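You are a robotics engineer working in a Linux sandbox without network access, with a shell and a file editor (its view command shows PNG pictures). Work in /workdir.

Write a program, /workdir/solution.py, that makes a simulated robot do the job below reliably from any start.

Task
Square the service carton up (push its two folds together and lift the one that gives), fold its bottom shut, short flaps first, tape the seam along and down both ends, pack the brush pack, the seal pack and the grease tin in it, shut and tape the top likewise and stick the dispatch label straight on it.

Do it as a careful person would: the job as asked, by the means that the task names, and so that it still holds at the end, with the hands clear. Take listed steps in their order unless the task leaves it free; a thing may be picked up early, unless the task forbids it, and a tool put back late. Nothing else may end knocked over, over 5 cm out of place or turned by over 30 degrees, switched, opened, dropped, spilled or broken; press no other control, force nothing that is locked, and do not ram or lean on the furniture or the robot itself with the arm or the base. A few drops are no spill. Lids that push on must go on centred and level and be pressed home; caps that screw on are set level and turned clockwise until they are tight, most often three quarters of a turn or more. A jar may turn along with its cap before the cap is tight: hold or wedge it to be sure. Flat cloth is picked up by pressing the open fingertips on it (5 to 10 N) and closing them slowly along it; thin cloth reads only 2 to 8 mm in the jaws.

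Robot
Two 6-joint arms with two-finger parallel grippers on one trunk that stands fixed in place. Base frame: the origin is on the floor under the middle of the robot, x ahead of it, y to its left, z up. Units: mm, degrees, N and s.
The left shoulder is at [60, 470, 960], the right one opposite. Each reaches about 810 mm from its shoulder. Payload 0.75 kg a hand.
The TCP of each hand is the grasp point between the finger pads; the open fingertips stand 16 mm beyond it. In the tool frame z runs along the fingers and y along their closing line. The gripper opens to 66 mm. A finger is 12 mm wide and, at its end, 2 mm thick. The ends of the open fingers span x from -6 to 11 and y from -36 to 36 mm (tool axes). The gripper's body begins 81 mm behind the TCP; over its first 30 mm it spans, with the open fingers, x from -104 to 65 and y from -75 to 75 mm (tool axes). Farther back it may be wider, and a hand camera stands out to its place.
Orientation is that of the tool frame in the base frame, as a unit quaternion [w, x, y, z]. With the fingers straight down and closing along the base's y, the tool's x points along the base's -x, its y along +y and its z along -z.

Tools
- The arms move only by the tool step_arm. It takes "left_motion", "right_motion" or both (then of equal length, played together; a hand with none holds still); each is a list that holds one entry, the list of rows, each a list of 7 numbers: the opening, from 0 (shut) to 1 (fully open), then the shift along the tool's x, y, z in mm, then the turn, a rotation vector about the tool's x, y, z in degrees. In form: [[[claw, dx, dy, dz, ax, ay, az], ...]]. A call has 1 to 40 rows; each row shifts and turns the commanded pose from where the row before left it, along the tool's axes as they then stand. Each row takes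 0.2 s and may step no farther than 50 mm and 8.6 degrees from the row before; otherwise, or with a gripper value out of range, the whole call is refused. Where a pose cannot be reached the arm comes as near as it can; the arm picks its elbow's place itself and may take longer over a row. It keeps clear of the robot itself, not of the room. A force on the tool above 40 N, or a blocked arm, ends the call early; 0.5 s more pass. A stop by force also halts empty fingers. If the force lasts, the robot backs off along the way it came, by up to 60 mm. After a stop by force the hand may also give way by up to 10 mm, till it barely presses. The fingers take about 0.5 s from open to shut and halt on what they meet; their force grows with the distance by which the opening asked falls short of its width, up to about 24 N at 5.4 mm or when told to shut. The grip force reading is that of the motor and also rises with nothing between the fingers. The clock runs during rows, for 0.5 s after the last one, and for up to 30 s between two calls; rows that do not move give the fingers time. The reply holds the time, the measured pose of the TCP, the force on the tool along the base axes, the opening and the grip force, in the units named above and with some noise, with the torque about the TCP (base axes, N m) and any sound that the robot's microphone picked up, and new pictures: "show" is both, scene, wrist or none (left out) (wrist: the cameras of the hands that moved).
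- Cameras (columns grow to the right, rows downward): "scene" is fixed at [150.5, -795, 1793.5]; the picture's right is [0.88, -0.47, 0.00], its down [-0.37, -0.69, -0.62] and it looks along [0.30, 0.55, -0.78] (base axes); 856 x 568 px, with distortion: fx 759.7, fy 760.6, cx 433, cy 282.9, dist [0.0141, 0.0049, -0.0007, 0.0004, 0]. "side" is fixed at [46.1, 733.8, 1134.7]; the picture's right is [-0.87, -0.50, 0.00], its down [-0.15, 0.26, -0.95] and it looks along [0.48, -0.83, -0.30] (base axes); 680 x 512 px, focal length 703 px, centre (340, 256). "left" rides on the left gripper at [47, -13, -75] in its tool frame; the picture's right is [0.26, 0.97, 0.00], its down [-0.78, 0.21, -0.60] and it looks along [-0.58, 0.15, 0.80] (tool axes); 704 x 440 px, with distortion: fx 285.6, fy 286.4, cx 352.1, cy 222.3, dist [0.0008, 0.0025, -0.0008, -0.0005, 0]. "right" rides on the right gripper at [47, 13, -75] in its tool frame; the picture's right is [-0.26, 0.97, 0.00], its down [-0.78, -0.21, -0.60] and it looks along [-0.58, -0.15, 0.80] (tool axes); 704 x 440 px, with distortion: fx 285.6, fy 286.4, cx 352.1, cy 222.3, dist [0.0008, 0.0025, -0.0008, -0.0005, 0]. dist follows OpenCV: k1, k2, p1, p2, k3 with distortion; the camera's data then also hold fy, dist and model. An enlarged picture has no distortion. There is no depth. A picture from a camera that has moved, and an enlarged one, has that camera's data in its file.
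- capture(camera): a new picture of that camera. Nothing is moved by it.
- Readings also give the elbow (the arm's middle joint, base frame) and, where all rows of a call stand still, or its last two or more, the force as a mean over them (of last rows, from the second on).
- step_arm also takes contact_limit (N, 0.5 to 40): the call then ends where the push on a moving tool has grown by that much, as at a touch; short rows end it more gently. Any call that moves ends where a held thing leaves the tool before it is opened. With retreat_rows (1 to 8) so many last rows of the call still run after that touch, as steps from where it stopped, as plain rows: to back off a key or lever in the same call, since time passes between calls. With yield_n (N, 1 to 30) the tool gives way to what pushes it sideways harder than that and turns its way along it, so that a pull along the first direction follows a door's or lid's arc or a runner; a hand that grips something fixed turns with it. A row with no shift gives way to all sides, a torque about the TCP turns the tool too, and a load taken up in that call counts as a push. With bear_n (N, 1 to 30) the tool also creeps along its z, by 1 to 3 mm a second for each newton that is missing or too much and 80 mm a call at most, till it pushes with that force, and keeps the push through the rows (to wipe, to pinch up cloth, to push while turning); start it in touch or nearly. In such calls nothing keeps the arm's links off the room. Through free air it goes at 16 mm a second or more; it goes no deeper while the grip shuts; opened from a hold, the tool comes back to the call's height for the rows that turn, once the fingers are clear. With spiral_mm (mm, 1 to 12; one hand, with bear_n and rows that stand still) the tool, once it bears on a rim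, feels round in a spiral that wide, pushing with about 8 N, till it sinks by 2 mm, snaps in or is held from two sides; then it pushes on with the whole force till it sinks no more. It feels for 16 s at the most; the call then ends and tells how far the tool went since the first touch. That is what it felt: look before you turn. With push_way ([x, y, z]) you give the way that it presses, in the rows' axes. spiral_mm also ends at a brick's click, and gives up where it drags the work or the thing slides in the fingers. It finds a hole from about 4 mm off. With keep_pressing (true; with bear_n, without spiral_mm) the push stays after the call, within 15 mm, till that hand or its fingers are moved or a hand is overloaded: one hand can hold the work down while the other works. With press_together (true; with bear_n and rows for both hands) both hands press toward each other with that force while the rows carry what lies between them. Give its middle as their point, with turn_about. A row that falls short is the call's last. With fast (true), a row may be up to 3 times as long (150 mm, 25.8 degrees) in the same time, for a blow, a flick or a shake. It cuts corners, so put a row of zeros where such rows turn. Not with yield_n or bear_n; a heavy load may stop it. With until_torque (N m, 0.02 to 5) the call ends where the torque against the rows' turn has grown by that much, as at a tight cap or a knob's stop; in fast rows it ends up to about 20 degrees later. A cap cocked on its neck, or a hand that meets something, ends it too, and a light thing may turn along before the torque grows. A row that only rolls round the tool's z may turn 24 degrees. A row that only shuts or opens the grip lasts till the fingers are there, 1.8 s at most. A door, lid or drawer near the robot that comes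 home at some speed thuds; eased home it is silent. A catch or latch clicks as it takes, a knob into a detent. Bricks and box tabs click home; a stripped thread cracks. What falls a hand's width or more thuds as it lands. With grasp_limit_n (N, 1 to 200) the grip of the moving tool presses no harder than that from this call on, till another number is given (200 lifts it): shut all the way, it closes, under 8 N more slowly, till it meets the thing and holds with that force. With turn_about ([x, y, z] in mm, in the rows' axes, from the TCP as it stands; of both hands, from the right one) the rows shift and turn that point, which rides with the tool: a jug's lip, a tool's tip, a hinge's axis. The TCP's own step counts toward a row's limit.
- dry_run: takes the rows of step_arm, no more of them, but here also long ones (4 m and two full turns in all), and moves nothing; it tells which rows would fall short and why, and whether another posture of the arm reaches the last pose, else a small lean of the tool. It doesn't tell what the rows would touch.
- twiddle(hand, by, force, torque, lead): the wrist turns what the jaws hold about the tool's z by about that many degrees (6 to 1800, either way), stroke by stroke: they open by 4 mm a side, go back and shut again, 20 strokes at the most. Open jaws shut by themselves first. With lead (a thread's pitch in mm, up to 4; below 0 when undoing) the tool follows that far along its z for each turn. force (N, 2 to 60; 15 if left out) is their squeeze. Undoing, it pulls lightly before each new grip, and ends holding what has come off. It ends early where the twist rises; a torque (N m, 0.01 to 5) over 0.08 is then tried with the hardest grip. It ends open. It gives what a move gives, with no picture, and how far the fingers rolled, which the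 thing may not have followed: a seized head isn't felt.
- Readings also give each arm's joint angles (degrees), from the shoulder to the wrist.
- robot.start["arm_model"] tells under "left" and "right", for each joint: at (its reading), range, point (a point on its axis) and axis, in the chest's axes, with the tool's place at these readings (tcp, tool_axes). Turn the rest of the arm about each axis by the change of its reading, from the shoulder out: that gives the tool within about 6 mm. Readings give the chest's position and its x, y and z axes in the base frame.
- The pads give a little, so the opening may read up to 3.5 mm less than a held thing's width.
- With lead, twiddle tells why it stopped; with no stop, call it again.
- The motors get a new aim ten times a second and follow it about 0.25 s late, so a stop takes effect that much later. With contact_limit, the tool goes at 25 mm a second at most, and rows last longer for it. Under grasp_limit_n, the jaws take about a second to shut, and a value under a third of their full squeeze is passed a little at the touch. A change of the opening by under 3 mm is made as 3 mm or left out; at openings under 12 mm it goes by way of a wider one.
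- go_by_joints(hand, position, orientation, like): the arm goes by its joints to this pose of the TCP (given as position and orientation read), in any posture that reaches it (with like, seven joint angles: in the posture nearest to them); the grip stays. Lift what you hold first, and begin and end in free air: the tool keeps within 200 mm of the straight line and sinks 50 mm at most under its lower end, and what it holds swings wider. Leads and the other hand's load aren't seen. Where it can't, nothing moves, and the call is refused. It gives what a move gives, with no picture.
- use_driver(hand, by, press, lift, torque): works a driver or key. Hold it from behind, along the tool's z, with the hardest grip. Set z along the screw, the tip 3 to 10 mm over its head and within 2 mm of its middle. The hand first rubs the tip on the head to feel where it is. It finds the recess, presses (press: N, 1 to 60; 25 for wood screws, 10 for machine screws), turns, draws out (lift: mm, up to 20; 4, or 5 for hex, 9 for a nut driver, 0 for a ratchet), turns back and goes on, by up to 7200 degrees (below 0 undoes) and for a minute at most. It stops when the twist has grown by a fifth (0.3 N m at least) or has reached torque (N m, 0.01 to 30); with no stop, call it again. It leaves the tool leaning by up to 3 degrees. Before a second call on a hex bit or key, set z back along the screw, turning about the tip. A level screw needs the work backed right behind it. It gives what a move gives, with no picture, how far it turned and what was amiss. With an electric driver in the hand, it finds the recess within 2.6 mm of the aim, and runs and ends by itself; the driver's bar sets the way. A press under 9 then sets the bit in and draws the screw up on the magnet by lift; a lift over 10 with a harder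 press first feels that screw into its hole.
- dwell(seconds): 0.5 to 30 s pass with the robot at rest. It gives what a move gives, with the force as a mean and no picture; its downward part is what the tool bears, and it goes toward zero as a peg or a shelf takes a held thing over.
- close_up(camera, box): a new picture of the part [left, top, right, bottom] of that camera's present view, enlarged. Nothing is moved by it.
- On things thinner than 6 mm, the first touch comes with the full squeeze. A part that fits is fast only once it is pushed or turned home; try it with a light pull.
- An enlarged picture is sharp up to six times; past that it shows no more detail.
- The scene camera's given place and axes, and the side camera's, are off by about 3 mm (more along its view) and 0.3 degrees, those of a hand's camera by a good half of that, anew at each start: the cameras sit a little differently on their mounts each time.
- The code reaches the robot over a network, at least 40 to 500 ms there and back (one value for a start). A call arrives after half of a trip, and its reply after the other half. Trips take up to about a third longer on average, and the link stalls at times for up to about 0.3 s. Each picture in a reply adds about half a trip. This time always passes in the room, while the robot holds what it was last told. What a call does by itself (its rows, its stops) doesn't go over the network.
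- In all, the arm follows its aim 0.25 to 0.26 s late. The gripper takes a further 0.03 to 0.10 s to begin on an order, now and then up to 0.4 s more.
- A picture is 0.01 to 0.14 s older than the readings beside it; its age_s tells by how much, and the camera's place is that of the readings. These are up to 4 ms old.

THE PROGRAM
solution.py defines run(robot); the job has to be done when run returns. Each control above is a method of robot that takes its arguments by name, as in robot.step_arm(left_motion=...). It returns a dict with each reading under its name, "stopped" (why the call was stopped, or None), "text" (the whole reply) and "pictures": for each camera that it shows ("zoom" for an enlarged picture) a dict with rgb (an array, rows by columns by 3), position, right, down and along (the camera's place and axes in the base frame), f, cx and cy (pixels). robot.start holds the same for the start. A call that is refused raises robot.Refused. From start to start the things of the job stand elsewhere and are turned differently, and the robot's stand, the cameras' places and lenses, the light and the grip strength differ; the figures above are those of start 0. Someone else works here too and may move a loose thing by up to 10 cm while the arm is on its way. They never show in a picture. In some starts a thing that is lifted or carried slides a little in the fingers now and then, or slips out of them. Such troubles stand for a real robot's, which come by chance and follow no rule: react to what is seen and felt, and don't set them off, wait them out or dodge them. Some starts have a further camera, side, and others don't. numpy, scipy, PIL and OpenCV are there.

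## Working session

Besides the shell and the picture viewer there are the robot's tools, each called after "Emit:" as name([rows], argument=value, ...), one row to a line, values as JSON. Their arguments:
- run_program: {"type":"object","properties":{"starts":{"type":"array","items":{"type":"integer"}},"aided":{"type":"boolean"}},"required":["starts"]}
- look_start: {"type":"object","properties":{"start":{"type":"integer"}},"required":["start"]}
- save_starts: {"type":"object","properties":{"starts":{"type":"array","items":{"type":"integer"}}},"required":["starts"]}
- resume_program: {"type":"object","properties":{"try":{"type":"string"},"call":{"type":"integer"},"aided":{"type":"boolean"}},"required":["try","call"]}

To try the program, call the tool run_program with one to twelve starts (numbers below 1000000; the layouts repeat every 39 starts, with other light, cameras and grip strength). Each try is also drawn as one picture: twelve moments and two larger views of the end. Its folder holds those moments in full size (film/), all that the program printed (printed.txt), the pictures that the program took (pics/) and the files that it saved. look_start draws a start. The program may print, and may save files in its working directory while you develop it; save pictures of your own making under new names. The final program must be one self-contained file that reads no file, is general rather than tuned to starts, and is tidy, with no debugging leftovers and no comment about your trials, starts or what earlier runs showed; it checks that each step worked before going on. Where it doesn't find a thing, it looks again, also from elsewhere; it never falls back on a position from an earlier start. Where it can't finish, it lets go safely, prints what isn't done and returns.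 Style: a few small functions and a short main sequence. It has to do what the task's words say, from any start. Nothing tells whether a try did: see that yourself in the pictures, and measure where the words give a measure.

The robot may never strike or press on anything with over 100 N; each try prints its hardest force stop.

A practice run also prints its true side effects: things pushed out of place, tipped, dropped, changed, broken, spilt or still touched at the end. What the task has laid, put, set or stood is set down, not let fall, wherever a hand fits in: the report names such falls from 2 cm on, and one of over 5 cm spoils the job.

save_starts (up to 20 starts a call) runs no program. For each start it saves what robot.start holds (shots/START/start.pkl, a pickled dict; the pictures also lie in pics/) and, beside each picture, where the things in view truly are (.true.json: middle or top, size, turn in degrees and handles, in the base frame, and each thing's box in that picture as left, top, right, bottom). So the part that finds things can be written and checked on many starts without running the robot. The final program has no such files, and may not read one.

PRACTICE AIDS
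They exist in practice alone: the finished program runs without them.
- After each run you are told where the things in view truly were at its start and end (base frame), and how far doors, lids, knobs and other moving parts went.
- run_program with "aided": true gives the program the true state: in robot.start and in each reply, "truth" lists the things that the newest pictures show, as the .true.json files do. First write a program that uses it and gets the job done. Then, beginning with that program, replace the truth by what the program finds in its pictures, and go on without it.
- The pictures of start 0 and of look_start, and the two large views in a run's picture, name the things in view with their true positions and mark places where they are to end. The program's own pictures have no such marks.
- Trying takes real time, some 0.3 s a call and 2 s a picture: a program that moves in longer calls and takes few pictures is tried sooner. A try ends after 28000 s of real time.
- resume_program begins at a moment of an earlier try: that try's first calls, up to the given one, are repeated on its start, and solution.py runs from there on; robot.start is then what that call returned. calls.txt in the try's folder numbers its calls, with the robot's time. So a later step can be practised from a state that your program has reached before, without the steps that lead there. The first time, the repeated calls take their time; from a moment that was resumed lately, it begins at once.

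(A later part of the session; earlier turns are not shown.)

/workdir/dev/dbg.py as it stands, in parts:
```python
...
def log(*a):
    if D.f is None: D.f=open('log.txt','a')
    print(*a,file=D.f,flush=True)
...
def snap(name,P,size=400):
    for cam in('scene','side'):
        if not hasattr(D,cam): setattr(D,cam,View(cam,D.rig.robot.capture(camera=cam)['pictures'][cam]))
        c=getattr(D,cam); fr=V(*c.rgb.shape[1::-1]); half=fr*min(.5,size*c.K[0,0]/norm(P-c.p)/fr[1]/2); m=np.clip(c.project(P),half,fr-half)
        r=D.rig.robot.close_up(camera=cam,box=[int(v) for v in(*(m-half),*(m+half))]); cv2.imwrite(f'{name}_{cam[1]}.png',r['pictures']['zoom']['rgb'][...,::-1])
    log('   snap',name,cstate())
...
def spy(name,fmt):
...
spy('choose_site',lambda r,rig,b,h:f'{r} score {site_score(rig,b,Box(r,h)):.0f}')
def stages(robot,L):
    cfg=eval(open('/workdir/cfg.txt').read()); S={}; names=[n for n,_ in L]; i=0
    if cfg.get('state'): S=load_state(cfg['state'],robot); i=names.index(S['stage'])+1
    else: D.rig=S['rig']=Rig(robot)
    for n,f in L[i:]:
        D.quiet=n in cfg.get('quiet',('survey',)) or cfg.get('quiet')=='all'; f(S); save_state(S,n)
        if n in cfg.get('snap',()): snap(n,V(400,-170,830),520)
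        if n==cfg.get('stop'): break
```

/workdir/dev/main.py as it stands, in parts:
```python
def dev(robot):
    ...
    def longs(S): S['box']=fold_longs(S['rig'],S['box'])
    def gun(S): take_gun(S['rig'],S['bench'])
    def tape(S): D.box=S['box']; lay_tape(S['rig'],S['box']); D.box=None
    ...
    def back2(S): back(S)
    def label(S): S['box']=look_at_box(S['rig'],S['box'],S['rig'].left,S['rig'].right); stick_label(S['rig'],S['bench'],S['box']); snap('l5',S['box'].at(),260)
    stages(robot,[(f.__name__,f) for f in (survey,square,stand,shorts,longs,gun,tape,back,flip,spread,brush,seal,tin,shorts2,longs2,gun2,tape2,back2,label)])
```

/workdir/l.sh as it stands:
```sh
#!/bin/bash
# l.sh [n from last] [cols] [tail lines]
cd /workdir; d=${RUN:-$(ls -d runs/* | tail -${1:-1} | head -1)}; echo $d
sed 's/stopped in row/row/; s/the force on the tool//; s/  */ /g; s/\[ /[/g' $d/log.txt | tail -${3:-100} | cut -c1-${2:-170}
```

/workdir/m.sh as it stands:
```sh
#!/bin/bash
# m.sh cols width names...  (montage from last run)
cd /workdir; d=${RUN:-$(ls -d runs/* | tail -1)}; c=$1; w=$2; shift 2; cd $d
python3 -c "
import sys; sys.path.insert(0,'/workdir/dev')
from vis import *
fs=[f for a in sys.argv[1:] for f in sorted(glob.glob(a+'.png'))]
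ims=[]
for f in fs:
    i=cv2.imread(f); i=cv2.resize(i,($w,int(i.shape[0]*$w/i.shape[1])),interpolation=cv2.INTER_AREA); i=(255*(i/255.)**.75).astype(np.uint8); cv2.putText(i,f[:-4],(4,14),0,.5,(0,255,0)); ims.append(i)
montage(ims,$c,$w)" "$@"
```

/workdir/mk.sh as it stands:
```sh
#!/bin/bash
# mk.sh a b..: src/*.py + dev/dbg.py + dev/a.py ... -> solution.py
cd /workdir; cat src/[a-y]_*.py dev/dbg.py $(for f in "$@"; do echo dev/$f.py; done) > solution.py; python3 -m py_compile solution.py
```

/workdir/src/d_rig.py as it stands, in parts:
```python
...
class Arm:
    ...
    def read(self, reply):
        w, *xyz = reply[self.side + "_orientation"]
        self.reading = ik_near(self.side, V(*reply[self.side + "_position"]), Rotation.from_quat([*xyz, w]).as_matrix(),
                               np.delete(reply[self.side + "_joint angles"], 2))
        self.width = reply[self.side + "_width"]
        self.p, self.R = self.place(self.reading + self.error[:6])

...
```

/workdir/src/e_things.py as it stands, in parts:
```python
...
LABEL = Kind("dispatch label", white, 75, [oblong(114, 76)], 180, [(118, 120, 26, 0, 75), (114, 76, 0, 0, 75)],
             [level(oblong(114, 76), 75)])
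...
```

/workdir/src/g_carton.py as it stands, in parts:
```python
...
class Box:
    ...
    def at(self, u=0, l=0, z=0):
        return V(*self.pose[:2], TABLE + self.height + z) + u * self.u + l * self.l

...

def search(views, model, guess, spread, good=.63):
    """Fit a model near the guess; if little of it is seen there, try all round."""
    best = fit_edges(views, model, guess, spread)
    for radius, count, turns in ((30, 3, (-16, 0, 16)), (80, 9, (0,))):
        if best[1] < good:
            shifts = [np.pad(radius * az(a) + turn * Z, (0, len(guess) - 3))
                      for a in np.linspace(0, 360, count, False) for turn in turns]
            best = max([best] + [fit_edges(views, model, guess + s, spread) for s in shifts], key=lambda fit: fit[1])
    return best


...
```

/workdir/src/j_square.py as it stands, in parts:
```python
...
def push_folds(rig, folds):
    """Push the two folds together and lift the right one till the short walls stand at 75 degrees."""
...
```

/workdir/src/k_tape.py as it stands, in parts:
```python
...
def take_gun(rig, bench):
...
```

Emit:
resume_program(try="089_start1", call=602, aided=true)

```text
start 1: the program ran to its end; ended at 1935 s after 58 calls; force stops 0; side effects: none; picture: runs/090_start1/film.png
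truly, at the start (base frame, mm): service carton middle [435.0, -66.0, 742.0], turned -100.0 degrees; brush pack middle [335.0, 120.0, 755.0], turned 16.0 degrees; service carton inside top [391.0, -59.0, 818.0], turned -100.0 degrees; seal pack middle [433.0, 399.0, 753.0], turned -142.0 degrees; grease tin middle [553.0, 334.0, 757.0], turned 23.0 degrees; dispatch label middle [525.0, 218.0, 815.0], turned -91.0 degrees; label feeder middle [551.0, 217.0, 777.0], turned -91.0 degrees; service carton front bottom flap middle [348.0, -51.0, 742.0], turned to 0.0 degrees (shut 90.0, open 0.0); service carton back bottom flap middle [322.0, -199.0, 751.0], turned to 0.0 degrees (shut 90.0, open 0.0); service carton left bottom flap middle [358.0, -17.0, 748.0], turned to 0.0 degrees (shut 90.0, open 0.0); service carton back wall middle [410.0, -214.0, 751.0], turned to 178.0 degrees (shut 90.0, open 0.0); service carton left wall middle [441.0, -32.0, 748.0], turned to 2.0 degrees (shut 90.0, open 0.0); service carton right bottom flap middle [320.0, -234.0, 744.0], turned to -0.0 degrees (shut 90.0, open 0.0); service carton right wall middle [404.0, -249.0, 744.0], turned to 2.0 degrees (shut 90.0, open 0.0); service carton front top flap middle [523.0, -81.0, 742.0], turned to 0.0 degrees (shut 90.0, open 0.0); service carton left top flap middle [525.0, -46.0, 748.0], turned to 0.0 degrees (shut 90.0, open 0.0)
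truly, at the end (base frame, mm): service carton middle [411.0, -51.0, 792.0], turned -6.0 degrees; dispatch label middle [394.0, -101.0, 845.0], turned -97.0 degrees
truly, parts that move: service carton front bottom flap turns from 90 (shut) to 0 (open) degrees: 0 at the start, 0 to 90 on the way, 90 at the end; service carton back bottom flap turns from 90 (shut) to 0 (open) degrees: 0 at the start, 0 to 0 on the way, 0 at the end; service carton left bottom flap turns from 90 (shut) to 0 (open) degrees: 0 at the start, 0 to 89.7 on the way, 89.7 at the end; service carton back wall turns from 90 (shut) to 0 (open) degrees: 178 at the start, 91 to 178 on the way, 91.1 at the end; service carton left wall turns from 90 (shut) to 0 (open) degrees: 2 at the start, 2 to 89 on the way, 88.9 at the end; service carton right bottom flap turns from 90 (shut) to 0 (open) degrees: -0 at the start, -0 to -0 on the way, -0 at the end; service carton right wall turns from 90 (shut) to 0 (open) degrees: 2 at the start, 2 to 89 on the way, 88.9 at the end; service carton front top flap turns from 90 (shut) to 0 (open) degrees: 0 at the start, 0 to 90.3 on the way, 90.3 at the end
```

```bash
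cd /workdir; ./l.sh 1 170 50 | sed 's/ W89.*//'; ./m.sh 5 380 'l?_c' 'l?_i'
```

```text
runs/090_start1
 > search [404. -127. 174. 91. 92. 80. 89. 81.] share 0.66 true [403. -126. 175.] c[409, -49, 792] y-5 t90
 > Bench.locate dispatch label [528. 218.2 -0.8] true [525. 218. -91.] 
#619 take_label:1466 L[455 267 1049] e[1 1 -1] F[-4 1 -4] w32.8 lab[525 218 815]y-91t0 c[409, -49, 792] y-5 t90 W. B.,.,.,. T.,.,90,.
#620 take_label:1466 L[451 188 1054] e[-3 -2 4] F[7 -4 2] w32.8 lab[525 218 815]y-91t0 c[409, -49, 792] y-5 t90
#622 take_label:1466 L[424 229 1054] e[-4 1 4] F[7 -4 -1] w32.8 lab[525 218 815]y-91t0 c[409, -49, 792] y-5 t90 W. B.,.,.,. T90,90,90,90
#623 take_label:1466 L[433 230 850] e[5 2 2] F[-3 1 5] w32.8 lab[525 218 815]y-91t0 c[409, -49, 792] y-5 t90
#624 take_label:1467 L[452 227 817] e[-1 -1 -1] F[-5 2 4] w32.8 lab[525 218 815]y-91t0 
#625 take_label:1468 L[469 228 818] e[1 0 -1] F[-4 2 5] w32.8 lab[525 218 815]y-91t0 
#627 take_label:1470 L[435 231 958] e[-3 3 -1] F[5 -3 -5] w0.2 lab[485 220 932]y-92t31 
#628 stick_label:1483 L[330 -83 949] e[2 1 -1] F[-2 9 1] w0.2 lab[379 -98 923]y-97t32 
#629 stick_label:1483 L[328 -84 948] e[0 -1 -2] F[0 2 -4] w0.2 lab[377 -100 923]y-97t30 
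#630 stick_label:1484 L[343 -85 866] e[0 0 2] F[-2 2 -1] w0.2 lab[395 -101 855]y-97t0 c[410, -50, 792] y-5 t90
 snap l1 c[410, -50, 792] y-5 t90
#636 stick_label:1487 R[397 -104 1043] e[3 -1 -7] F[-9 -8 -4] w0.0 lab[397 -101 857]y-96t4 c[411, -51, 792] y-5 t90
#637 stick_label:1487 R[393 -102 892] e[-1 0 0] F[2 2 3] w0.0 lab[397 -101 857]y-96t5 
#638 stick_label:1488 R[393 -103 862] e[-1 0 0] F[3 2 17] w0.0 lab[397 -101 857]y-96t3 c[411, -51, 792] y-6 t90
 snap l2 c[411, -51, 792] y-6 t90
#642 stick_label:1491 L[301 -80 859] e[-2 1 -8] F[3 -8 -3] w8.3 lab[394 -101 848]y-97t0 
 snap l3 c[411, -51, 792] y-6 t90
#645 stick_label:1493 L[298 -80 1049] e[-3 -1 -1] F[1 1 -4] w8.5 lab[394 -101 848]y-97t0 c[411, -51, 792] y-6 t90
 snap l4 c[411, -51, 792] y-6 t90
#651 stick_label:1496 R[371 -101 861] e[0 0 -1] F[4 1 16] w0.0 lab[394 -101 845]y-97t0 c[411, -51, 792] y-6 t90
#652 stick_label:1496 R[353 -100 861] e[0 -1 -1] F[0 -1 15] w0.0 lab[394 -101 845]y-97t0 
#653 stick_label:1496 R[422 -107 861] e[2 -2 -1] F[1 1 13] w0.0 lab[394 -101 845]y-97t0 
#654 stick_label:1496 R[449 -110 861] e[1 -2 -1] F[3 3 14] w0.0 lab[394 -101 845]y-97t0 
#655 stick_label:1497 R[450 -111 917] e[2 -3 -5] F[-1 0 -5] w0.0 lab[394 -101 845]y-97t0 
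#658 stick_label:1498 R[133 -725 1050] e[0 0 -11] F[2 -5 3] w0.0 lab[394 -101 845]y-97t0 c[411, -51, 792] y-6 t90 W. B.,.,.,. T.,.,.,.
 snap l5 c[411, -51, 792] y-6 t90 W. B.,.,.,. T.,.,.,.
=== label done call=660 t=1935
```

View /tmp/m.png

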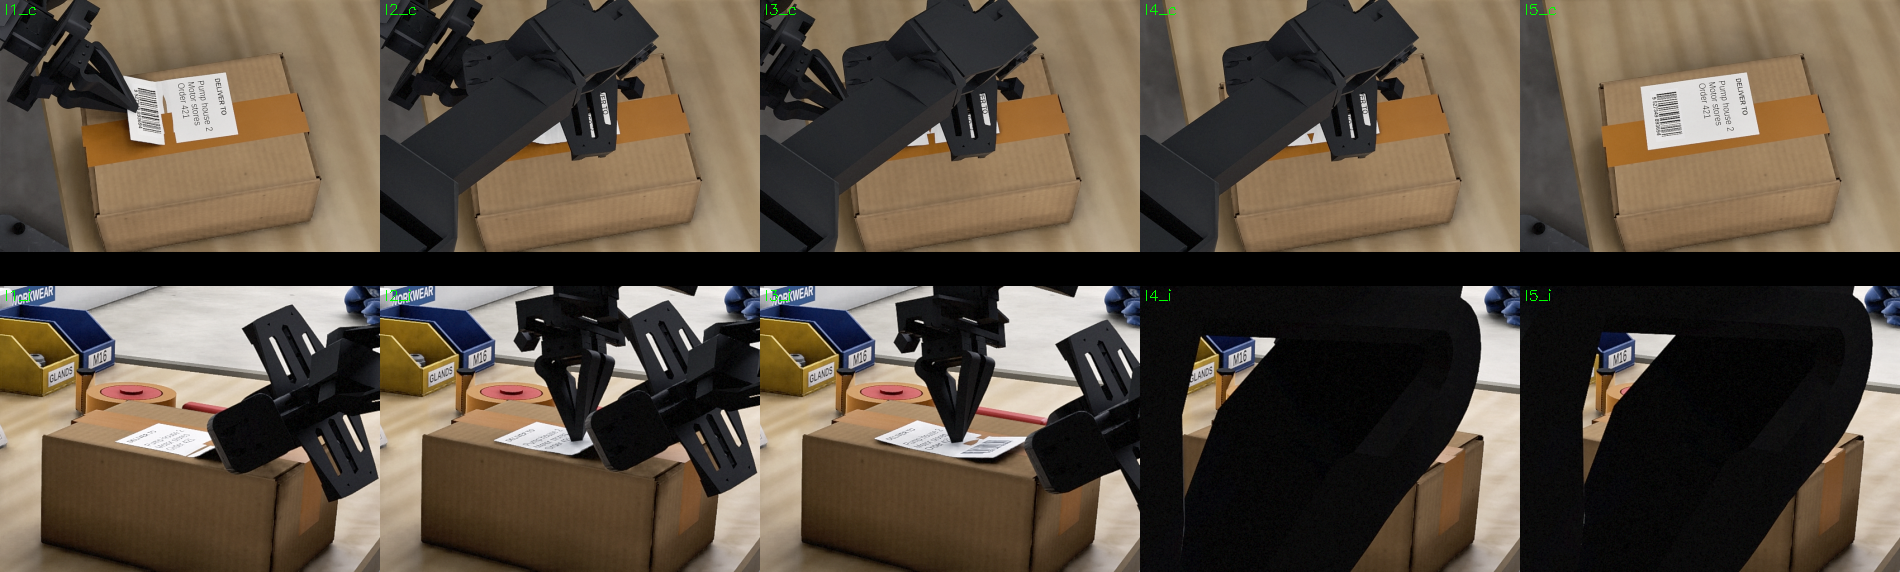

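```bash
cd /workdir
sed -i "/snap('l[1-4]'/d" src/n_label.py; sed -i 's/def search(views, model, guess, spread, good=.63)/def search(views, model, guess, spread, good=.68)/' src/g_carton.py
python3 - <<'E'
s=open('dev/main.py').read()
s=s.replace("; snap('l5',S['box'].at(),260)","; snap('end',S['box'].at(0,0,-30),260)")
s=s.replace("def gun(S): take_gun(S['rig'],S['bench'])","def gun(S): take_gun(S['rig'],S['bench']); log('  > grip',S['rig'].reply['right_grasp_force'])")
open('dev/main.py','w').write(s)
s=open('dev/dbg.py').read()
s=s.replace("def stages(robot,L):","""for n in('far_end','along','near_end','cut'): spy('Pass.'+n,lambda r,*a:repr(r).replace('heard: ','').replace('rip, ','r').replace('rip','r'))
def stages(robot,L):""")
open('dev/dbg.py','w').write(s)
E
cat > s.sh <<'E'
#!/bin/bash
# s.sh N: summary of runs N
cd /workdir; for d in runs/$1*; do echo "$(basename $d): $(grep '===' $d/log.txt | tail -1 | cut -c5-) | $(grep -E '> Pass|> grip' $d/log.txt | sed 's/.*Pass\.[a-z_]* //; s/  > //' | tr '\n' ' ' | tr -d "'")"; grep -E "STOP|EXC|^  !|again" $d/log.txt | grep -v 'touch\|push_folds.*contact' | sed 's/stopped in row/row/; s/the force on the tool//; s/  */ /g; s/\[ /[/g; s/(the readings.*//' | cut -c1-${2:-190} | tail -${3:-5}; done
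E
chmod +x s.sh; echo "dict()" > cfg.txt; ./mk.sh main
```

```text
(no output)
```

Emit:
run_program(starts=[0,3,4,11,17,21], aided=true)

```text
start 0: the program ran to its end; ended at 322 s after 123 calls; force stops 0; side effects: none; picture: runs/091_start0/film.png
truly, at the start (base frame, mm): service carton middle [490.0, -75.0, 742.0], turned -90.0 degrees; brush pack middle [547.0, 288.0, 755.0], turned 131.0 degrees; service carton inside top [445.0, -75.0, 818.0], turned -90.0 degrees; seal pack middle [437.0, 189.0, 753.0], turned -103.0 degrees; grease tin middle [390.0, 94.0, 757.0], turned -34.0 degrees; dispatch label middle [540.0, 150.0, 815.0], turned -90.0 degrees; label feeder middle [566.0, 150.0, 777.0], turned -90.0 degrees; service carton left bottom flap middle [405.0, -40.0, 748.0], turned to 0.0 degrees (shut 90.0, open 0.0); service carton front bottom flap middle [401.0, -75.0, 742.0], turned to 0.0 degrees (shut 90.0, open 0.0); service carton left wall middle [490.0, -40.0, 748.0], turned to 2.0 degrees (shut 90.0, open 0.0); service carton back bottom flap middle [401.0, -225.0, 751.0], turned to 0.0 degrees (shut 90.0, open 0.0); service carton right bottom flap middle [405.0, -260.0, 744.0], turned to -0.0 degrees (shut 90.0, open 0.0); service carton left top flap middle [575.0, -40.0, 748.0], turned to 0.0 degrees (shut 90.0, open 0.0); service carton back wall middle [490.0, -225.0, 751.0], turned to 178.0 degrees (shut 90.0, open 0.0); service carton front top flap middle [579.0, -75.0, 742.0], turned to 0.0 degrees (shut 90.0, open 0.0); service carton right wall middle [490.0, -260.0, 744.0], turned to 2.0 degrees (shut 90.0, open 0.0)
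truly, at the end (base frame, mm): service carton middle [415.0, -56.0, 742.0], turned -90.0 degrees; brush pack middle [547.0, 288.0, 755.0], turned 131.0 degrees; service carton inside top [370.0, -56.0, 818.0], turned -90.0 degrees; seal pack middle [383.0, 374.0, 753.0], turned 180.0 degrees; grease tin middle [377.0, 272.0, 757.0], turned -32.0 degrees; dispatch label middle [540.0, 150.0, 815.0], turned -90.0 degrees; service carton back bottom flap middle [326.0, -206.0, 751.0], turned to 0.0 degrees (shut 90.0, open 0.0); service carton back wall middle [415.0, -206.0, 751.0], turned to 178.0 degrees (shut 90.0, open 0.0); service carton right bottom flap middle [330.0, -241.0, 744.0], turned to -0.0 degrees (shut 90.0, open 0.0); service carton right wall middle [415.0, -242.0, 744.0], turned to 2.0 degrees (shut 90.0, open 0.0); service carton left wall middle [415.0, -21.0, 748.0], turned to 2.0 degrees (shut 90.0, open 0.0); service carton left bottom flap middle [330.0, -21.0, 748.0], turned to 0.0 degrees (shut 90.0, open 0.0); service carton back top flap middle [504.0, -206.0, 751.0], turned to 0.0 degrees (shut 90.0, open 0.0); label feeder middle [566.0, 150.0, 777.0], turned -90.0 degrees; service carton left top flap middle [500.0, -21.0, 748.0], turned to 0.0 degrees (shut 90.0, open 0.0); service carton right top flap middle [500.0, -241.0, 744.0], turned to -0.0 degrees (shut 90.0, open 0.0)
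truly, parts that move: service carton left bottom flap turns from 90 (shut) to 0 (open) degrees: 0 at the start, 0 to 0 on the way, 0 at the end; service carton front bottom flap turns from 90 (shut) to 0 (open) degrees: 0 at the start, 0 to 0 on the way, 0 at the end; service carton left wall turns from 90 (shut) to 0 (open) degrees: 2 at the start, 2 to 2 on the way, 2 at the end; service carton back bottom flap turns from 90 (shut) to 0 (open) degrees: 0 at the start, 0 to 0 on the way, 0 at the end; service carton right bottom flap turns from 90 (shut) to 0 (open) degrees: -0 at the start, -0 to -0 on the way, -0 at the end; service carton left top flap turns from 90 (shut) to 0 (open) degrees: 0 at the start, 0 to 0 on the way, 0 at the end; service carton back wall turns from 90 (shut) to 0 (open) degrees: 178 at the start, 178 to 178 on the way, 178 at the end; service carton front top flap turns from 90 (shut) to 0 (open) degrees: 0 at the start, 0 to 0 on the way, 0 at the end
EXC Failed('the left arm cannot reach [391.  80. 869.]')

start 3: the program ran to its end; ended at 354 s after 137 calls; force stops 1, the hardest at 40 N; side effects: sk carton is still touched; picture: runs/091_start3/film.png
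truly, at the start (base frame, mm): service carton middle [480.0, -162.0, 742.0], turned -79.0 degrees; brush pack middle [378.0, 35.0, 755.0], turned -43.0 degrees; service carton inside top [437.0, -171.0, 818.0], turned -79.0 degrees; seal pack middle [435.0, 185.0, 753.0], turned 82.0 degrees; grease tin middle [547.0, 266.0, 757.0], turned 74.0 degrees; dispatch label middle [544.0, 84.0, 815.0], turned -70.0 degrees; service carton left bottom flap middle [390.0, -144.0, 748.0], turned to 0.0 degrees (shut 90.0, open 0.0); service carton front bottom flap middle [393.0, -179.0, 742.0], turned to 0.0 degrees (shut 90.0, open 0.0); service carton left wall middle [474.0, -128.0, 748.0], turned to 2.0 degrees (shut 90.0, open 0.0); service carton back bottom flap middle [422.0, -326.0, 751.0], turned to 0.0 degrees (shut 90.0, open 0.0); label feeder middle [569.0, 93.0, 777.0], turned -70.0 degrees; service carton left top flap middle [557.0, -111.0, 748.0], turned to 0.0 degrees (shut 90.0, open 0.0); service carton right bottom flap middle [433.0, -360.0, 744.0], turned to -0.0 degrees (shut 90.0, open 0.0); service carton back wall middle [509.0, -309.0, 751.0], turned to 178.0 degrees (shut 90.0, open 0.0); service carton front top flap middle [568.0, -145.0, 742.0], turned to 0.0 degrees (shut 90.0, open 0.0); service carton right wall middle [516.0, -344.0, 744.0], turned to 2.0 degrees (shut 90.0, open 0.0)
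truly, at the end (base frame, mm): brush pack middle [376.0, 274.0, 755.0], turned 0.0 degrees; service carton inside top [380.0, -157.0, 819.0], turned -77.0 degrees; seal pack middle [435.0, 185.0, 753.0], turned 82.0 degrees; grease tin middle [547.0, 266.0, 757.0], turned 74.0 degrees; dispatch label middle [544.0, 84.0, 815.0], turned -70.0 degrees; service carton left wall middle [415.0, -112.0, 748.0], turned to 2.0 degrees (shut 90.0, open 0.0); service carton right wall middle [466.0, -327.0, 744.0], turned to 2.0 degrees (shut 90.0, open 0.0); service carton right bottom flap middle [383.0, -346.0, 744.0], turned to -0.0 degrees (shut 90.0, open 0.0); service carton left bottom flap middle [333.0, -132.0, 748.0], turned to 0.0 degrees (shut 90.0, open 0.0); service carton back wall middle [458.0, -292.0, 751.0], turned to 178.0 degrees (shut 90.0, open 0.0); service carton back bottom flap middle [371.0, -313.0, 751.0], turned to 0.0 degrees (shut 90.0, open 0.0); service carton left top flap middle [498.0, -93.0, 748.0], turned to 0.0 degrees (shut 90.0, open 0.0); service carton front bottom flap middle [337.0, -167.0, 742.0], turned to 0.0 degrees (shut 90.0, open 0.0); service carton right top flap middle [548.0, -307.0, 744.0], turned to -0.0 degrees (shut 90.0, open 0.0); red tape gun middle [554.0, -531.0, 769.0], turned 24.0 degrees; service carton front top flap middle [510.0, -126.0, 742.0], turned to 0.0 degrees (shut 90.0, open 0.0)
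truly, parts that move: service carton left bottom flap turns from 90 (shut) to 0 (open) degrees: 0 at the start, 0 to 0 on the way, 0 at the end; service carton front bottom flap turns from 90 (shut) to 0 (open) degrees: 0 at the start, 0 to 0 on the way, 0 at the end; service carton left wall turns from 90 (shut) to 0 (open) degrees: 2 at the start, 2 to 2 on the way, 2 at the end; service carton back bottom flap turns from 90 (shut) to 0 (open) degrees: 0 at the start, 0 to 0 on the way, 0 at the end; service carton left top flap turns from 90 (shut) to 0 (open) degrees: 0 at the start, 0 to 0 on the way, 0 at the end; service carton right bottom flap turns from 90 (shut) to 0 (open) degrees: -0 at the start, -0 to -0 on the way, -0 at the end; service carton back wall turns from 90 (shut) to 0 (open) degrees: 178 at the start, 178 to 178 on the way, 178 at the end; service carton front top flap turns from 90 (shut) to 0 (open) degrees: 0 at the start, 0 to 0 on the way, 0 at the end
a move was stopped: stopped in row 3 (left hand): the held thing left the tool; the commanded pose is now the measured one; trying again
EXC Failed('a move was stopped: stopped in row 9 (left hand): the force on the tool passed its limit at 40 N (the readings are from after the stop); the c

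start 4: the program ran to its end; ended at 2032 s after 667 calls; force stops 0; side effects: none; picture: runs/091_start4/film.png
truly, at the start (base frame, mm): service carton middle [490.0, -175.0, 742.0], turned -90.0 degrees; brush pack middle [395.0, 10.0, 755.0], turned -6.0 degrees; service carton inside top [445.0, -175.0, 818.0], turned -90.0 degrees; seal pack middle [395.0, 95.0, 753.0], turned 7.0 degrees; grease tin middle [386.0, 198.0, 757.0], turned -5.0 degrees; dispatch label middle [540.0, 50.0, 815.0], turned -90.0 degrees; label feeder middle [566.0, 50.0, 777.0], turned -90.0 degrees; service carton left bottom flap middle [405.0, -140.0, 748.0], turned to 0.0 degrees (shut 90.0, open 0.0); service carton front bottom flap middle [401.0, -175.0, 742.0], turned to 0.0 degrees (shut 90.0, open 0.0); service carton left wall middle [490.0, -140.0, 748.0], turned to 2.0 degrees (shut 90.0, open 0.0); service carton back bottom flap middle [401.0, -325.0, 751.0], turned to 0.0 degrees (shut 90.0, open 0.0); service carton left top flap middle [575.0, -140.0, 748.0], turned to 0.0 degrees (shut 90.0, open 0.0); service carton right bottom flap middle [405.0, -360.0, 744.0], turned to -0.0 degrees (shut 90.0, open 0.0); service carton back wall middle [490.0, -325.0, 751.0], turned to 178.0 degrees (shut 90.0, open 0.0); service carton front top flap middle [579.0, -175.0, 742.0], turned to 0.0 degrees (shut 90.0, open 0.0); service carton right wall middle [490.0, -360.0, 744.0], turned to 2.0 degrees (shut 90.0, open 0.0)
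truly, at the end (base frame, mm): service carton middle [434.0, -99.0, 792.0], turned -11.0 degrees; dispatch label middle [413.0, -146.0, 846.0], turned -101.0 degrees
truly, parts that move: service carton left bottom flap turns from 90 (shut) to 0 (open) degrees: 0 at the start, 0 to 131.2 on the way, 89.7 at the end; service carton front bottom flap turns from 90 (shut) to 0 (open) degrees: 0 at the start, 0 to 90.4 on the way, 90 at the end; service carton left wall turns from 90 (shut) to 0 (open) degrees: 2 at the start, 2 to 135 on the way, 88.9 at the end; service carton back bottom flap turns from 90 (shut) to 0 (open) degrees: 0 at the start, -16.8 to 90.4 on the way, 90 at the end; service carton left top flap turns from 90 (shut) to 0 (open) degrees: 0 at the start, 0 to 138.3 on the way, 90 at the end; service carton right bottom flap turns from 90 (shut) to 0 (open) degrees: -0 at the start, -0.3 to 132.8 on the way, 89.7 at the end; service carton back wall turns from 90 (shut) to 0 (open) degrees: 178 at the start, 45 to 178 on the way, 91.1 at the end; service carton front top flap turns from 90 (shut) to 0 (open) degrees: 0 at the start, -55.4 to 90.3 on the way, 90.3 at the end

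start 11: the program ran to its end; ended at 365 s after 136 calls; force stops 0; side effects: sk carton is still touched; sk carton right is still touched; picture: runs/091_start11/film.png
truly, at the start (base frame, mm): service carton middle [490.0, -125.0, 742.0], turned -90.0 degrees; brush pack middle [395.0, 60.0, 755.0], turned -6.0 degrees; service carton inside top [445.0, -125.0, 818.0], turned -90.0 degrees; seal pack middle [361.0, 140.0, 753.0], turned 71.0 degrees; grease tin middle [362.0, 260.0, 757.0], turned 18.0 degrees; dispatch label middle [540.0, 100.0, 815.0], turned -90.0 degrees; service carton left bottom flap middle [405.0, -90.0, 748.0], turned to 0.0 degrees (shut 90.0, open 0.0); service carton front bottom flap middle [401.0, -125.0, 742.0], turned to 0.0 degrees (shut 90.0, open 0.0); label feeder middle [566.0, 100.0, 777.0], turned -90.0 degrees; service carton back bottom flap middle [401.0, -275.0, 751.0], turned to 0.0 degrees (shut 90.0, open 0.0); service carton left wall middle [490.0, -90.0, 748.0], turned to 2.0 degrees (shut 90.0, open 0.0); service carton right bottom flap middle [405.0, -310.0, 744.0], turned to -0.0 degrees (shut 90.0, open 0.0); service carton back wall middle [490.0, -275.0, 751.0], turned to 178.0 degrees (shut 90.0, open 0.0); service carton right wall middle [490.0, -310.0, 744.0], turned to 2.0 degrees (shut 90.0, open 0.0); service carton left top flap middle [575.0, -90.0, 748.0], turned to 0.0 degrees (shut 90.0, open 0.0); service carton front top flap middle [579.0, -125.0, 742.0], turned to 0.0 degrees (shut 90.0, open 0.0)
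truly, at the end (base frame, mm): service carton middle [435.0, -111.0, 742.0], turned -91.0 degrees; brush pack middle [377.0, 350.0, 755.0], turned 0.0 degrees; service carton inside top [390.0, -111.0, 819.0], turned -91.0 degrees; seal pack middle [455.0, 278.0, 753.0], turned 120.0 degrees; grease tin middle [362.0, 260.0, 757.0], turned 18.0 degrees; dispatch label middle [540.0, 100.0, 815.0], turned -90.0 degrees; service carton left wall middle [435.0, -76.0, 748.0], turned to 2.0 degrees (shut 90.0, open 0.0); service carton right wall middle [433.0, -296.0, 745.0], turned to 2.0 degrees (shut 90.0, open 0.0); service carton right bottom flap middle [348.0, -295.0, 744.0], turned to -0.0 degrees (shut 90.0, open 0.0); service carton left bottom flap middle [351.0, -75.0, 748.0], turned to 0.0 degrees (shut 90.0, open 0.0); service carton back wall middle [434.0, -261.0, 751.0], turned to 178.0 degrees (shut 90.0, open 0.0); service carton back bottom flap middle [345.0, -260.0, 751.0], turned to 0.0 degrees (shut 90.0, open 0.0); service carton front bottom flap middle [346.0, -110.0, 742.0], turned to 0.0 degrees (shut 90.0, open 0.0); service carton left top flap middle [520.0, -77.0, 749.0], turned to 0.0 degrees (shut 90.0, open 0.0); service carton right top flap middle [518.0, -297.0, 745.0], turned to -0.0 degrees (shut 90.0, open 0.0); red tape gun middle [484.0, -506.0, 769.0], turned 10.0 degrees
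truly, parts that move: service carton left bottom flap turns from 90 (shut) to 0 (open) degrees: 0 at the start, 0 to 0 on the way, 0 at the end; service carton front bottom flap turns from 90 (shut) to 0 (open) degrees: 0 at the start, 0 to 0 on the way, 0 at the end; service carton back bottom flap turns from 90 (shut) to 0 (open) degrees: 0 at the start, 0 to 0 on the way, 0 at the end; service carton left wall turns from 90 (shut) to 0 (open) degrees: 2 at the start, 2 to 2 on the way, 2 at the end; service carton right bottom flap turns from 90 (shut) to 0 (open) degrees: -0 at the start, -0 to -0 on the way, -0 at the end; service carton back wall turns from 90 (shut) to 0 (open) degrees: 178 at the start, 178 to 178 on the way, 178 at the end; service carton right wall turns from 90 (shut) to 0 (open) degrees: 2 at the start, 2 to 2 on the way, 2 at the end; service carton left top flap turns from 90 (shut) to 0 (open) degrees: 0 at the start, 0 to 0 on the way, 0 at the end
EXC Failed('the left arm cannot reach [411.   7. 755.]')

start 17: the program ran to its end; ended at 344 s after 119 calls; force stops 0; side effects: sk carton is still touched; sk carton right is still touched; picture: runs/091_start17/film.png
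truly, at the start (base frame, mm): service carton middle [440.0, -125.0, 742.0], turned -90.0 degrees; brush pack middle [303.0, 32.0, 755.0], turned -78.0 degrees; service carton inside top [395.0, -125.0, 818.0], turned -90.0 degrees; seal pack middle [403.0, 181.0, 753.0], turned 15.0 degrees; grease tin middle [303.0, 224.0, 757.0], turned -46.0 degrees; dispatch label middle [490.0, 100.0, 815.0], turned -90.0 degrees; service carton left bottom flap middle [355.0, -90.0, 748.0], turned to 0.0 degrees (shut 90.0, open 0.0); service carton front bottom flap middle [351.0, -125.0, 742.0], turned to 0.0 degrees (shut 90.0, open 0.0); label feeder middle [516.0, 100.0, 777.0], turned -90.0 degrees; service carton left wall middle [440.0, -90.0, 748.0], turned to 2.0 degrees (shut 90.0, open 0.0); service carton back bottom flap middle [351.0, -275.0, 751.0], turned to 0.0 degrees (shut 90.0, open 0.0); service carton back wall middle [440.0, -275.0, 751.0], turned to 178.0 degrees (shut 90.0, open 0.0); service carton right bottom flap middle [355.0, -310.0, 744.0], turned to -0.0 degrees (shut 90.0, open 0.0); service carton left top flap middle [525.0, -90.0, 748.0], turned to 0.0 degrees (shut 90.0, open 0.0); service carton front top flap middle [529.0, -125.0, 742.0], turned to 0.0 degrees (shut 90.0, open 0.0); service carton right wall middle [440.0, -310.0, 744.0], turned to 2.0 degrees (shut 90.0, open 0.0)
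truly, at the end (base frame, mm): brush pack middle [377.0, 298.0, 755.0], turned 0.0 degrees; service carton inside top [342.0, -108.0, 819.0], turned -90.0 degrees; seal pack middle [403.0, 181.0, 753.0], turned 15.0 degrees; grease tin middle [303.0, 224.0, 757.0], turned -46.0 degrees; dispatch label middle [490.0, 100.0, 815.0], turned -90.0 degrees; service carton left wall middle [386.0, -73.0, 749.0], turned to 2.0 degrees (shut 90.0, open 0.0); service carton right wall middle [385.0, -293.0, 744.0], turned to 2.0 degrees (shut 90.0, open 0.0); service carton left bottom flap middle [301.0, -73.0, 748.0], turned to 0.0 degrees (shut 90.0, open 0.0); service carton right bottom flap middle [300.0, -293.0, 744.0], turned to -0.0 degrees (shut 90.0, open 0.0); service carton back wall middle [385.0, -258.0, 751.0], turned to 178.0 degrees (shut 90.0, open 0.0); service carton front bottom flap middle [297.0, -108.0, 742.0], turned to 0.1 degrees (shut 90.0, open 0.0); service carton back bottom flap middle [296.0, -258.0, 751.0], turned to 0.0 degrees (shut 90.0, open 0.0); service carton right top flap middle [470.0, -294.0, 744.0], turned to -0.0 degrees (shut 90.0, open 0.0); service carton left top flap middle [471.0, -74.0, 749.0], turned to 0.0 degrees (shut 90.0, open 0.0); red tape gun middle [434.0, -506.0, 769.0], turned 10.0 degrees; service carton back top flap middle [474.0, -259.0, 751.0], turned to 0.0 degrees (shut 90.0, open 0.0)
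truly, parts that move: service carton left bottom flap turns from 90 (shut) to 0 (open) degrees: 0 at the start, 0 to 0 on the way, 0 at the end; service carton front bottom flap turns from 90 (shut) to 0 (open) degrees: 0 at the start, 0 to 0.1 on the way, 0.1 at the end; service carton left wall turns from 90 (shut) to 0 (open) degrees: 2 at the start, 2 to 2 on the way, 2 at the end; service carton back bottom flap turns from 90 (shut) to 0 (open) degrees: 0 at the start, 0 to 0 on the way, 0 at the end; service carton back wall turns from 90 (shut) to 0 (open) degrees: 178 at the start, 178 to 178 on the way, 178 at the end; service carton right bottom flap turns from 90 (shut) to 0 (open) degrees: -0 at the start, -0 to -0 on the way, -0 at the end; service carton left top flap turns from 90 (shut) to 0 (open) degrees: 0 at the start, 0 to 0 on the way, 0 at the end; service carton front top flap turns from 90 (shut) to 0 (open) degrees: 0 at the start, 0 to 0 on the way, 0 at the end
EXC Failed('the left arm cannot reach [362.  11. 752.]')

start 21: the program ran to its end; ended at 1052 s after 348 calls; force stops 0; side effects: none; picture: runs/091_start21/film.png
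truly, at the start (base frame, mm): service carton middle [401.0, -198.0, 742.0], turned -94.0 degrees; brush pack middle [335.0, 25.0, 755.0], turned 84.0 degrees; service carton inside top [357.0, -194.0, 818.0], turned -94.0 degrees; seal pack middle [298.0, 150.0, 753.0], turned -2.0 degrees; grease tin middle [403.0, 251.0, 757.0], turned 136.0 degrees; dispatch label middle [494.0, 96.0, 815.0], turned -110.0 degrees; label feeder middle [518.0, 88.0, 777.0], turned -110.0 degrees; service carton left bottom flap middle [319.0, -156.0, 748.0], turned to 0.0 degrees (shut 90.0, open 0.0); service carton front bottom flap middle [313.0, -191.0, 742.0], turned to 0.0 degrees (shut 90.0, open 0.0); service carton left wall middle [404.0, -163.0, 748.0], turned to 2.0 degrees (shut 90.0, open 0.0); service carton back bottom flap middle [301.0, -340.0, 751.0], turned to 0.0 degrees (shut 90.0, open 0.0); service carton back wall middle [390.0, -347.0, 751.0], turned to 178.0 degrees (shut 90.0, open 0.0); service carton left top flap middle [489.0, -169.0, 748.0], turned to 0.0 degrees (shut 90.0, open 0.0); service carton front top flap middle [490.0, -205.0, 742.0], turned to 0.0 degrees (shut 90.0, open 0.0); service carton right bottom flap middle [302.0, -376.0, 744.0], turned to -0.0 degrees (shut 90.0, open 0.0); service carton right wall middle [387.0, -382.0, 744.0], turned to 2.0 degrees (shut 90.0, open 0.0)
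truly, at the end (base frame, mm): service carton middle [350.0, -84.0, 792.0], turned -11.0 degrees; brush pack middle [379.0, 324.0, 755.0], turned 0.0 degrees; service carton inside top [335.0, -160.0, 748.0], turned -11.0 degrees; seal pack middle [298.0, 150.0, 753.0], turned -2.0 degrees; grease tin middle [403.0, 251.0, 757.0], turned 136.0 degrees; dispatch label middle [494.0, 96.0, 815.0], turned -110.0 degrees; label feeder middle [518.0, 88.0, 777.0], turned -110.0 degrees
truly, parts that move: service carton left bottom flap turns from 90 (shut) to 0 (open) degrees: 0 at the start, 0 to 131.9 on the way, 89.9 at the end; service carton front bottom flap turns from 90 (shut) to 0 (open) degrees: 0 at the start, 0 to 90.4 on the way, 90.2 at the end; service carton left wall turns from 90 (shut) to 0 (open) degrees: 2 at the start, 2 to 135 on the way, 88.8 at the end; service carton back bottom flap turns from 90 (shut) to 0 (open) degrees: 0 at the start, -16 to 90.4 on the way, 90.2 at the end; service carton back wall turns from 90 (shut) to 0 (open) degrees: 178 at the start, 45 to 178 on the way, 91.2 at the end; service carton left top flap turns from 90 (shut) to 0 (open) degrees: 0 at the start, 0 to 0.3 on the way, 0.3 at the end; service carton front top flap turns from 90 (shut) to 0 (open) degrees: 0 at the start, -46.9 to 3.3 on the way, -24.7 at the end; service carton right bottom flap turns from 90 (shut) to 0 (open) degrees: -0 at the start, -0 to 134 on the way, 89.9 at the end
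there is no way to shift the brush pack from [378. 324.]; trying again
there is no way to shift the brush pack from [379. 324.]; trying again
EXC Failed('there is no way to shift the brush pack from [379. 324.]')
```

```bash
cd /workdir; ./s.sh 091
```

```text
091_start0: survey done call=58 t=138 | 
EXC Failed('the left arm cannot reach [391. 80. 869.]') [('stages', 1633), ('square', 1640), ('square_up', 1095), ('push_folds', 1060), ('hover', 469), ('go', 422), ('_move', 1547), ('move',
091_start11: survey done call=60 t=140 | 
#132 push_folds:1062 L[415 18 757] e[4 -2 16] F[4 -5 -1] w0.0 STOP row 6 (left hand): changed by as much as was asked; the c 
#134 push_folds:1063 R[413 -395 754] e[4 1 14] F[-2 1 3] w0.0 STOP row 8 (right hand): changed by as much as was asked; the 
EXC Failed('the left arm cannot reach [411. 7. 755.]') [('stages', 1633), ('square', 1640), ('square_up', 1095), ('push_folds', 1068), ('go', 422), ('_move', 1547), ('move', 411), ('row', 35
091_start17: survey done call=60 t=144 | 
#115 push_folds:1062 L[363 21 753] e[1 -4 13] F[-1 0 2] w0.0 STOP row 7 (left hand): changed by as much as was asked; the c W2 B0,0,0,0 T0,0,0,.
#117 push_folds:1063 R[369 -392 756] e[3 -1 15] F[-5 0 6] w0.0 STOP row 6 (right hand): changed by as much as was asked; the 
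EXC Failed('the left arm cannot reach [362. 11. 752.]') [('stages', 1633), ('square', 1640), ('square_up', 1095), ('push_folds', 1068), ('go', 422), ('_move', 1547), ('move', 411), ('row', 3
091_start21: spread done call=323 t=1013 | grip 21.5 True (32s) rrrrrr (24s) rr (22s) snap (25s) 
#104 push_folds:1062 L[391 -65 754] e[3 -1 14] F[-1 1 2] w0.0 STOP row 7 (left hand): changed by as much as was asked; the c c[401, -198, 742] y-94 t0 W2 B0,0,0,0 T0,.,0,.
#106 push_folds:1063 R[357 -477 756] e[1 -1 15] F[1 -1 3] w0.0 STOP row 6 (right hand): changed by as much as was asked; the 
EXC Failed('there is no way to shift the brush pack from [379. 324.]') [('stages', 1633), ('brush', 1649), ('pack', 1431), ('attempt', 1513), ('fetch', 1416), ('shift_pack', 944)]
091_start3: survey done call=60 t=133 | 
#84 shift_pack:940 L[375 34 867] e[-2 0 2] F[0 1 1] w26.5 b[375 31 755]y-40t0 STOP row 3 (left hand): the held thing left the tool; the commanded pose is now the 
#133 push_folds:1062 L[375 -21 752] e[3 0 12] F[-2 1 1] w0.0 STOP row 7 (left hand): changed by as much as was asked; the c 
#135 push_folds:1063 R[471 -424 753] e[4 1 13] F[-4 0 4] w0.0 STOP row 7 (right hand): changed by as much as was asked; the 
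#137 push_folds:1065 L[377 -35 752] e[1 -1 1] F[3 -2 -1] w0.0 R[463 -414 759] e[-1 -2 -2] F[-2 1 0] w0.0 STOP row 9 (left hand): passed its limit at 40 N 
EXC Failed('a move was stopped: row 9 (left hand): passed its limit at 40 N 
091_start4: label done call=667 t=2031 | grip 33.2 True (32s) rrrsnap (20s) rr (22s) snap (20s) grip 32.7 True (39s) rrrrrr (27s) rr (23s) snap (32s) 
#133 push_folds:1062 L[388 -30 753] e[6 -3 12] F[-2 1 1] w0.0 STOP row 6 (left hand): changed by as much as was asked; the c 
#135 push_folds:1063 R[391 -442 754] e[4 0 13] F[-4 0 3] w0.0 STOP row 6 (right hand): changed by as much as was asked; the 
```

```bash
cd /workdir
for d in runs/091*; do echo $d $(stat -c '%y' $d/st_*.pkl $d/views.pkl $d/printed.txt| cut -c15-19 | sort | tr '\n' ' '); done; grep "===" runs/091_start4/log.txt | cut -c5- | sed 's/ done call=/ /' | tr '\n' ';'; ls runs/091_start4/pics/*.png | wc -l; du -sh runs; df -h /workdir | tail -1; grep -h "  > " runs/091_start4/log.txt | cut -c1-150 | sed 's/ c\[[^]]*\] y[-0-9]* t[0-9]*//; s/  */ /g; s/\[ /[/g; s/\. / /g; s/\.\]/]/g'
```

```text
runs/091_start0 02:55 05:12 05:12
runs/091_start11 03:17 06:00 06:00
runs/091_start17 03:18 05:48 05:48
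runs/091_start21 02:57 06:02 06:53 08:56 10:53 11:13 12:57 13:21 14:37 15:24 15:52 15:52
runs/091_start3 02:52 05:35 05:35
runs/091_start4 00:58 02:51 07:18 08:06 10:00 11:53 12:14 13:50 14:12 15:36 16:29 17:54 19:29 20:50 22:40 25:03 25:28 27:34 27:56 30:17 30:17
survey 59 t=135;square 154 t=443;stand 173 t=503;shorts 202 t=643;longs 247 t=799;gun 256 t=817;tape 285 t=892;back 291 t=914;flip 330 t=1031;spread 351 t=1107;brush 399 t=1231;seal 449 t=1368;tin 498 t=1486;shorts2 524 t=1610;longs2 572 t=1780;gun2 582 t=1798;tape2 611 t=1870;back2 617 t=1891;label 667 t=2031;102
2.2G	runs
/dev/vda        252G  3.9G   78G   5% /
 > choose_site [405 -130 162] score 19 
 > Bench.locate flat carton [486.7 -250.2 -89.6] true [490 -250 -90] (23s)
 > squaring_plan [486.7 -250.2 -89.6] -> [406.7 -230.2 -89.6] (-25, 33, 0, 1, 33) 
 > Bench.locate brush pack [388.8 10.1 -4.5] true [395 10 -6] 
 > Bench.locate seal pack [389.3 94.8 6.2] true [395 95 7] (11s)
 > Bench.locate flat carton [410 -234.3 -89.9] true [490 -250 -90] (16s)
 > squaring_plan [410 -234.3 -89.9] -> [410 -234.3 -89.9] (-25, 33, 0, 1, 33) 
 > search [371 -154 -104 93] share 0.80 true [377 -148.5 76 ] W93 B0,0,1,0 T1,0,.,-1 
 > search [409 -131 162 93 -2 -4 -2 -1] share 0.81 true [414 -131 161] W94 B0,0,1,-2 T.,0,2,-1 
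 > search [426 -138 161 90 0 -1 72 -6] share 0.75 true [432 -139.5 162 ] W89 B80,0,1,-5 T.,0,0,1 
 > search [415 -133 163 90 76 -3 71 -4] share 0.72 true [421.5 -133 163 ] W89 B79,80,1,-5 T1,0,.,1
 > search [414 -129 164 87 77 53 85 -8] share 0.70 true [420 -133.5 163 ] W88 B88,86,53,-5 T.,0,1,
 > search [412 -133 163 89 90 51 88 55] share 0.70 true [418 -132.5 162 ] W89 B88,88,53,53 T.,0,1,
 > Bench.locate tape gun [482.6 -552 10.6] true [484 -556 10] (9s)
 > grip 33.2
 > Pass.far_end True (32s)
 > Pass.along 'rrrsnap' (20s)
 > Pass.near_end 'rr' (22s)
 > Pass.cut 'snap' (20s)
 > choose_site [405 -175 169] score 11 
 > search [404 -177 169 90 -2 -1 -0 -2] share 0.86 true [408 -178.5 168 ] W89 B90,.,90,90 T1,0,0,
 > search [407 -177 169 90 -1 -33 0 -30] share 0.86 true [410.5 -177.5 169 ] W89 B90,.,90,90 T1,0,-3
 > Bench.locate brush pack [368.4 272.1 -2.5] true [378 271 -1] 
 > Bench.locate brush pack [349.9 46.2 0.9] true [356 47 0] 
 > search [407 -177 169 90 -0 -33 1 -30] share 0.89 true [410.5 -177.5 169 ] W89 B90,.,90,90 T1,0,-3
 > Bench.locate seal pack [372.7 373.5 2.4] true [381 374 1] 
 > Bench.locate seal pack [342.3 47.4 -2.8] true [349 48 179] 
 > search [406 -177 169 90 -1 -33 0 -30] share 0.89 true [410.5 -177.5 169 ] W89 B90,.,90,90 T1,0,-3
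 > Bench.locate grease tin [378.8 198.6 -0.3] true [386 198 -5] 
 > Bench.locate grease tin [346.9 48.7 -0.5] true [353 48 54] 
 > search [407 -176 169 90 -1 -33 0 -30] share 0.88 true [410.5 -177.5 169 ] W89 B90,.,90,90 T1,0,-3
 > search [420 -177 170 90 1 -33 75 -30] share 0.75 true [425 -177.5 170 ] W89 B90,.,90,90 T1,76,-
 > search [414 -175 169 91 84 -33 74 -30] share 0.78 true [419 -175.5 169 ] W89 B90,.,90,90 T84,76,
 > search [411 -173 168 91 88 53 87 -30] share 0.86 true [416 -174.5 168 ] W89 B90,.,90,90 T88,86,5
 > search [408 -177 168 91 94 51 90 53] share 0.83 true [412.5 -176.5 168 ] W89 B90,.,90,90 T88,88,
 > Bench.locate tape gun [488.3 -553.7 9.6] true [489 -558 9] (9s)
 > grip 32.7
 > Pass.far_end True (39s)
 > Pass.along 'rrrrrr' (27s)
 > Pass.near_end 'rr' (23s)
 > Pass.cut 'snap' (32s)
 > search [412 -173 169 91 88 82 91 81] share 0.71 true [420 -173 169] W89 B90,.,90,90 T90,90,90,9
 > Bench.locate dispatch label [533.8 52.5 0.2] true [540 50 -90] 
```

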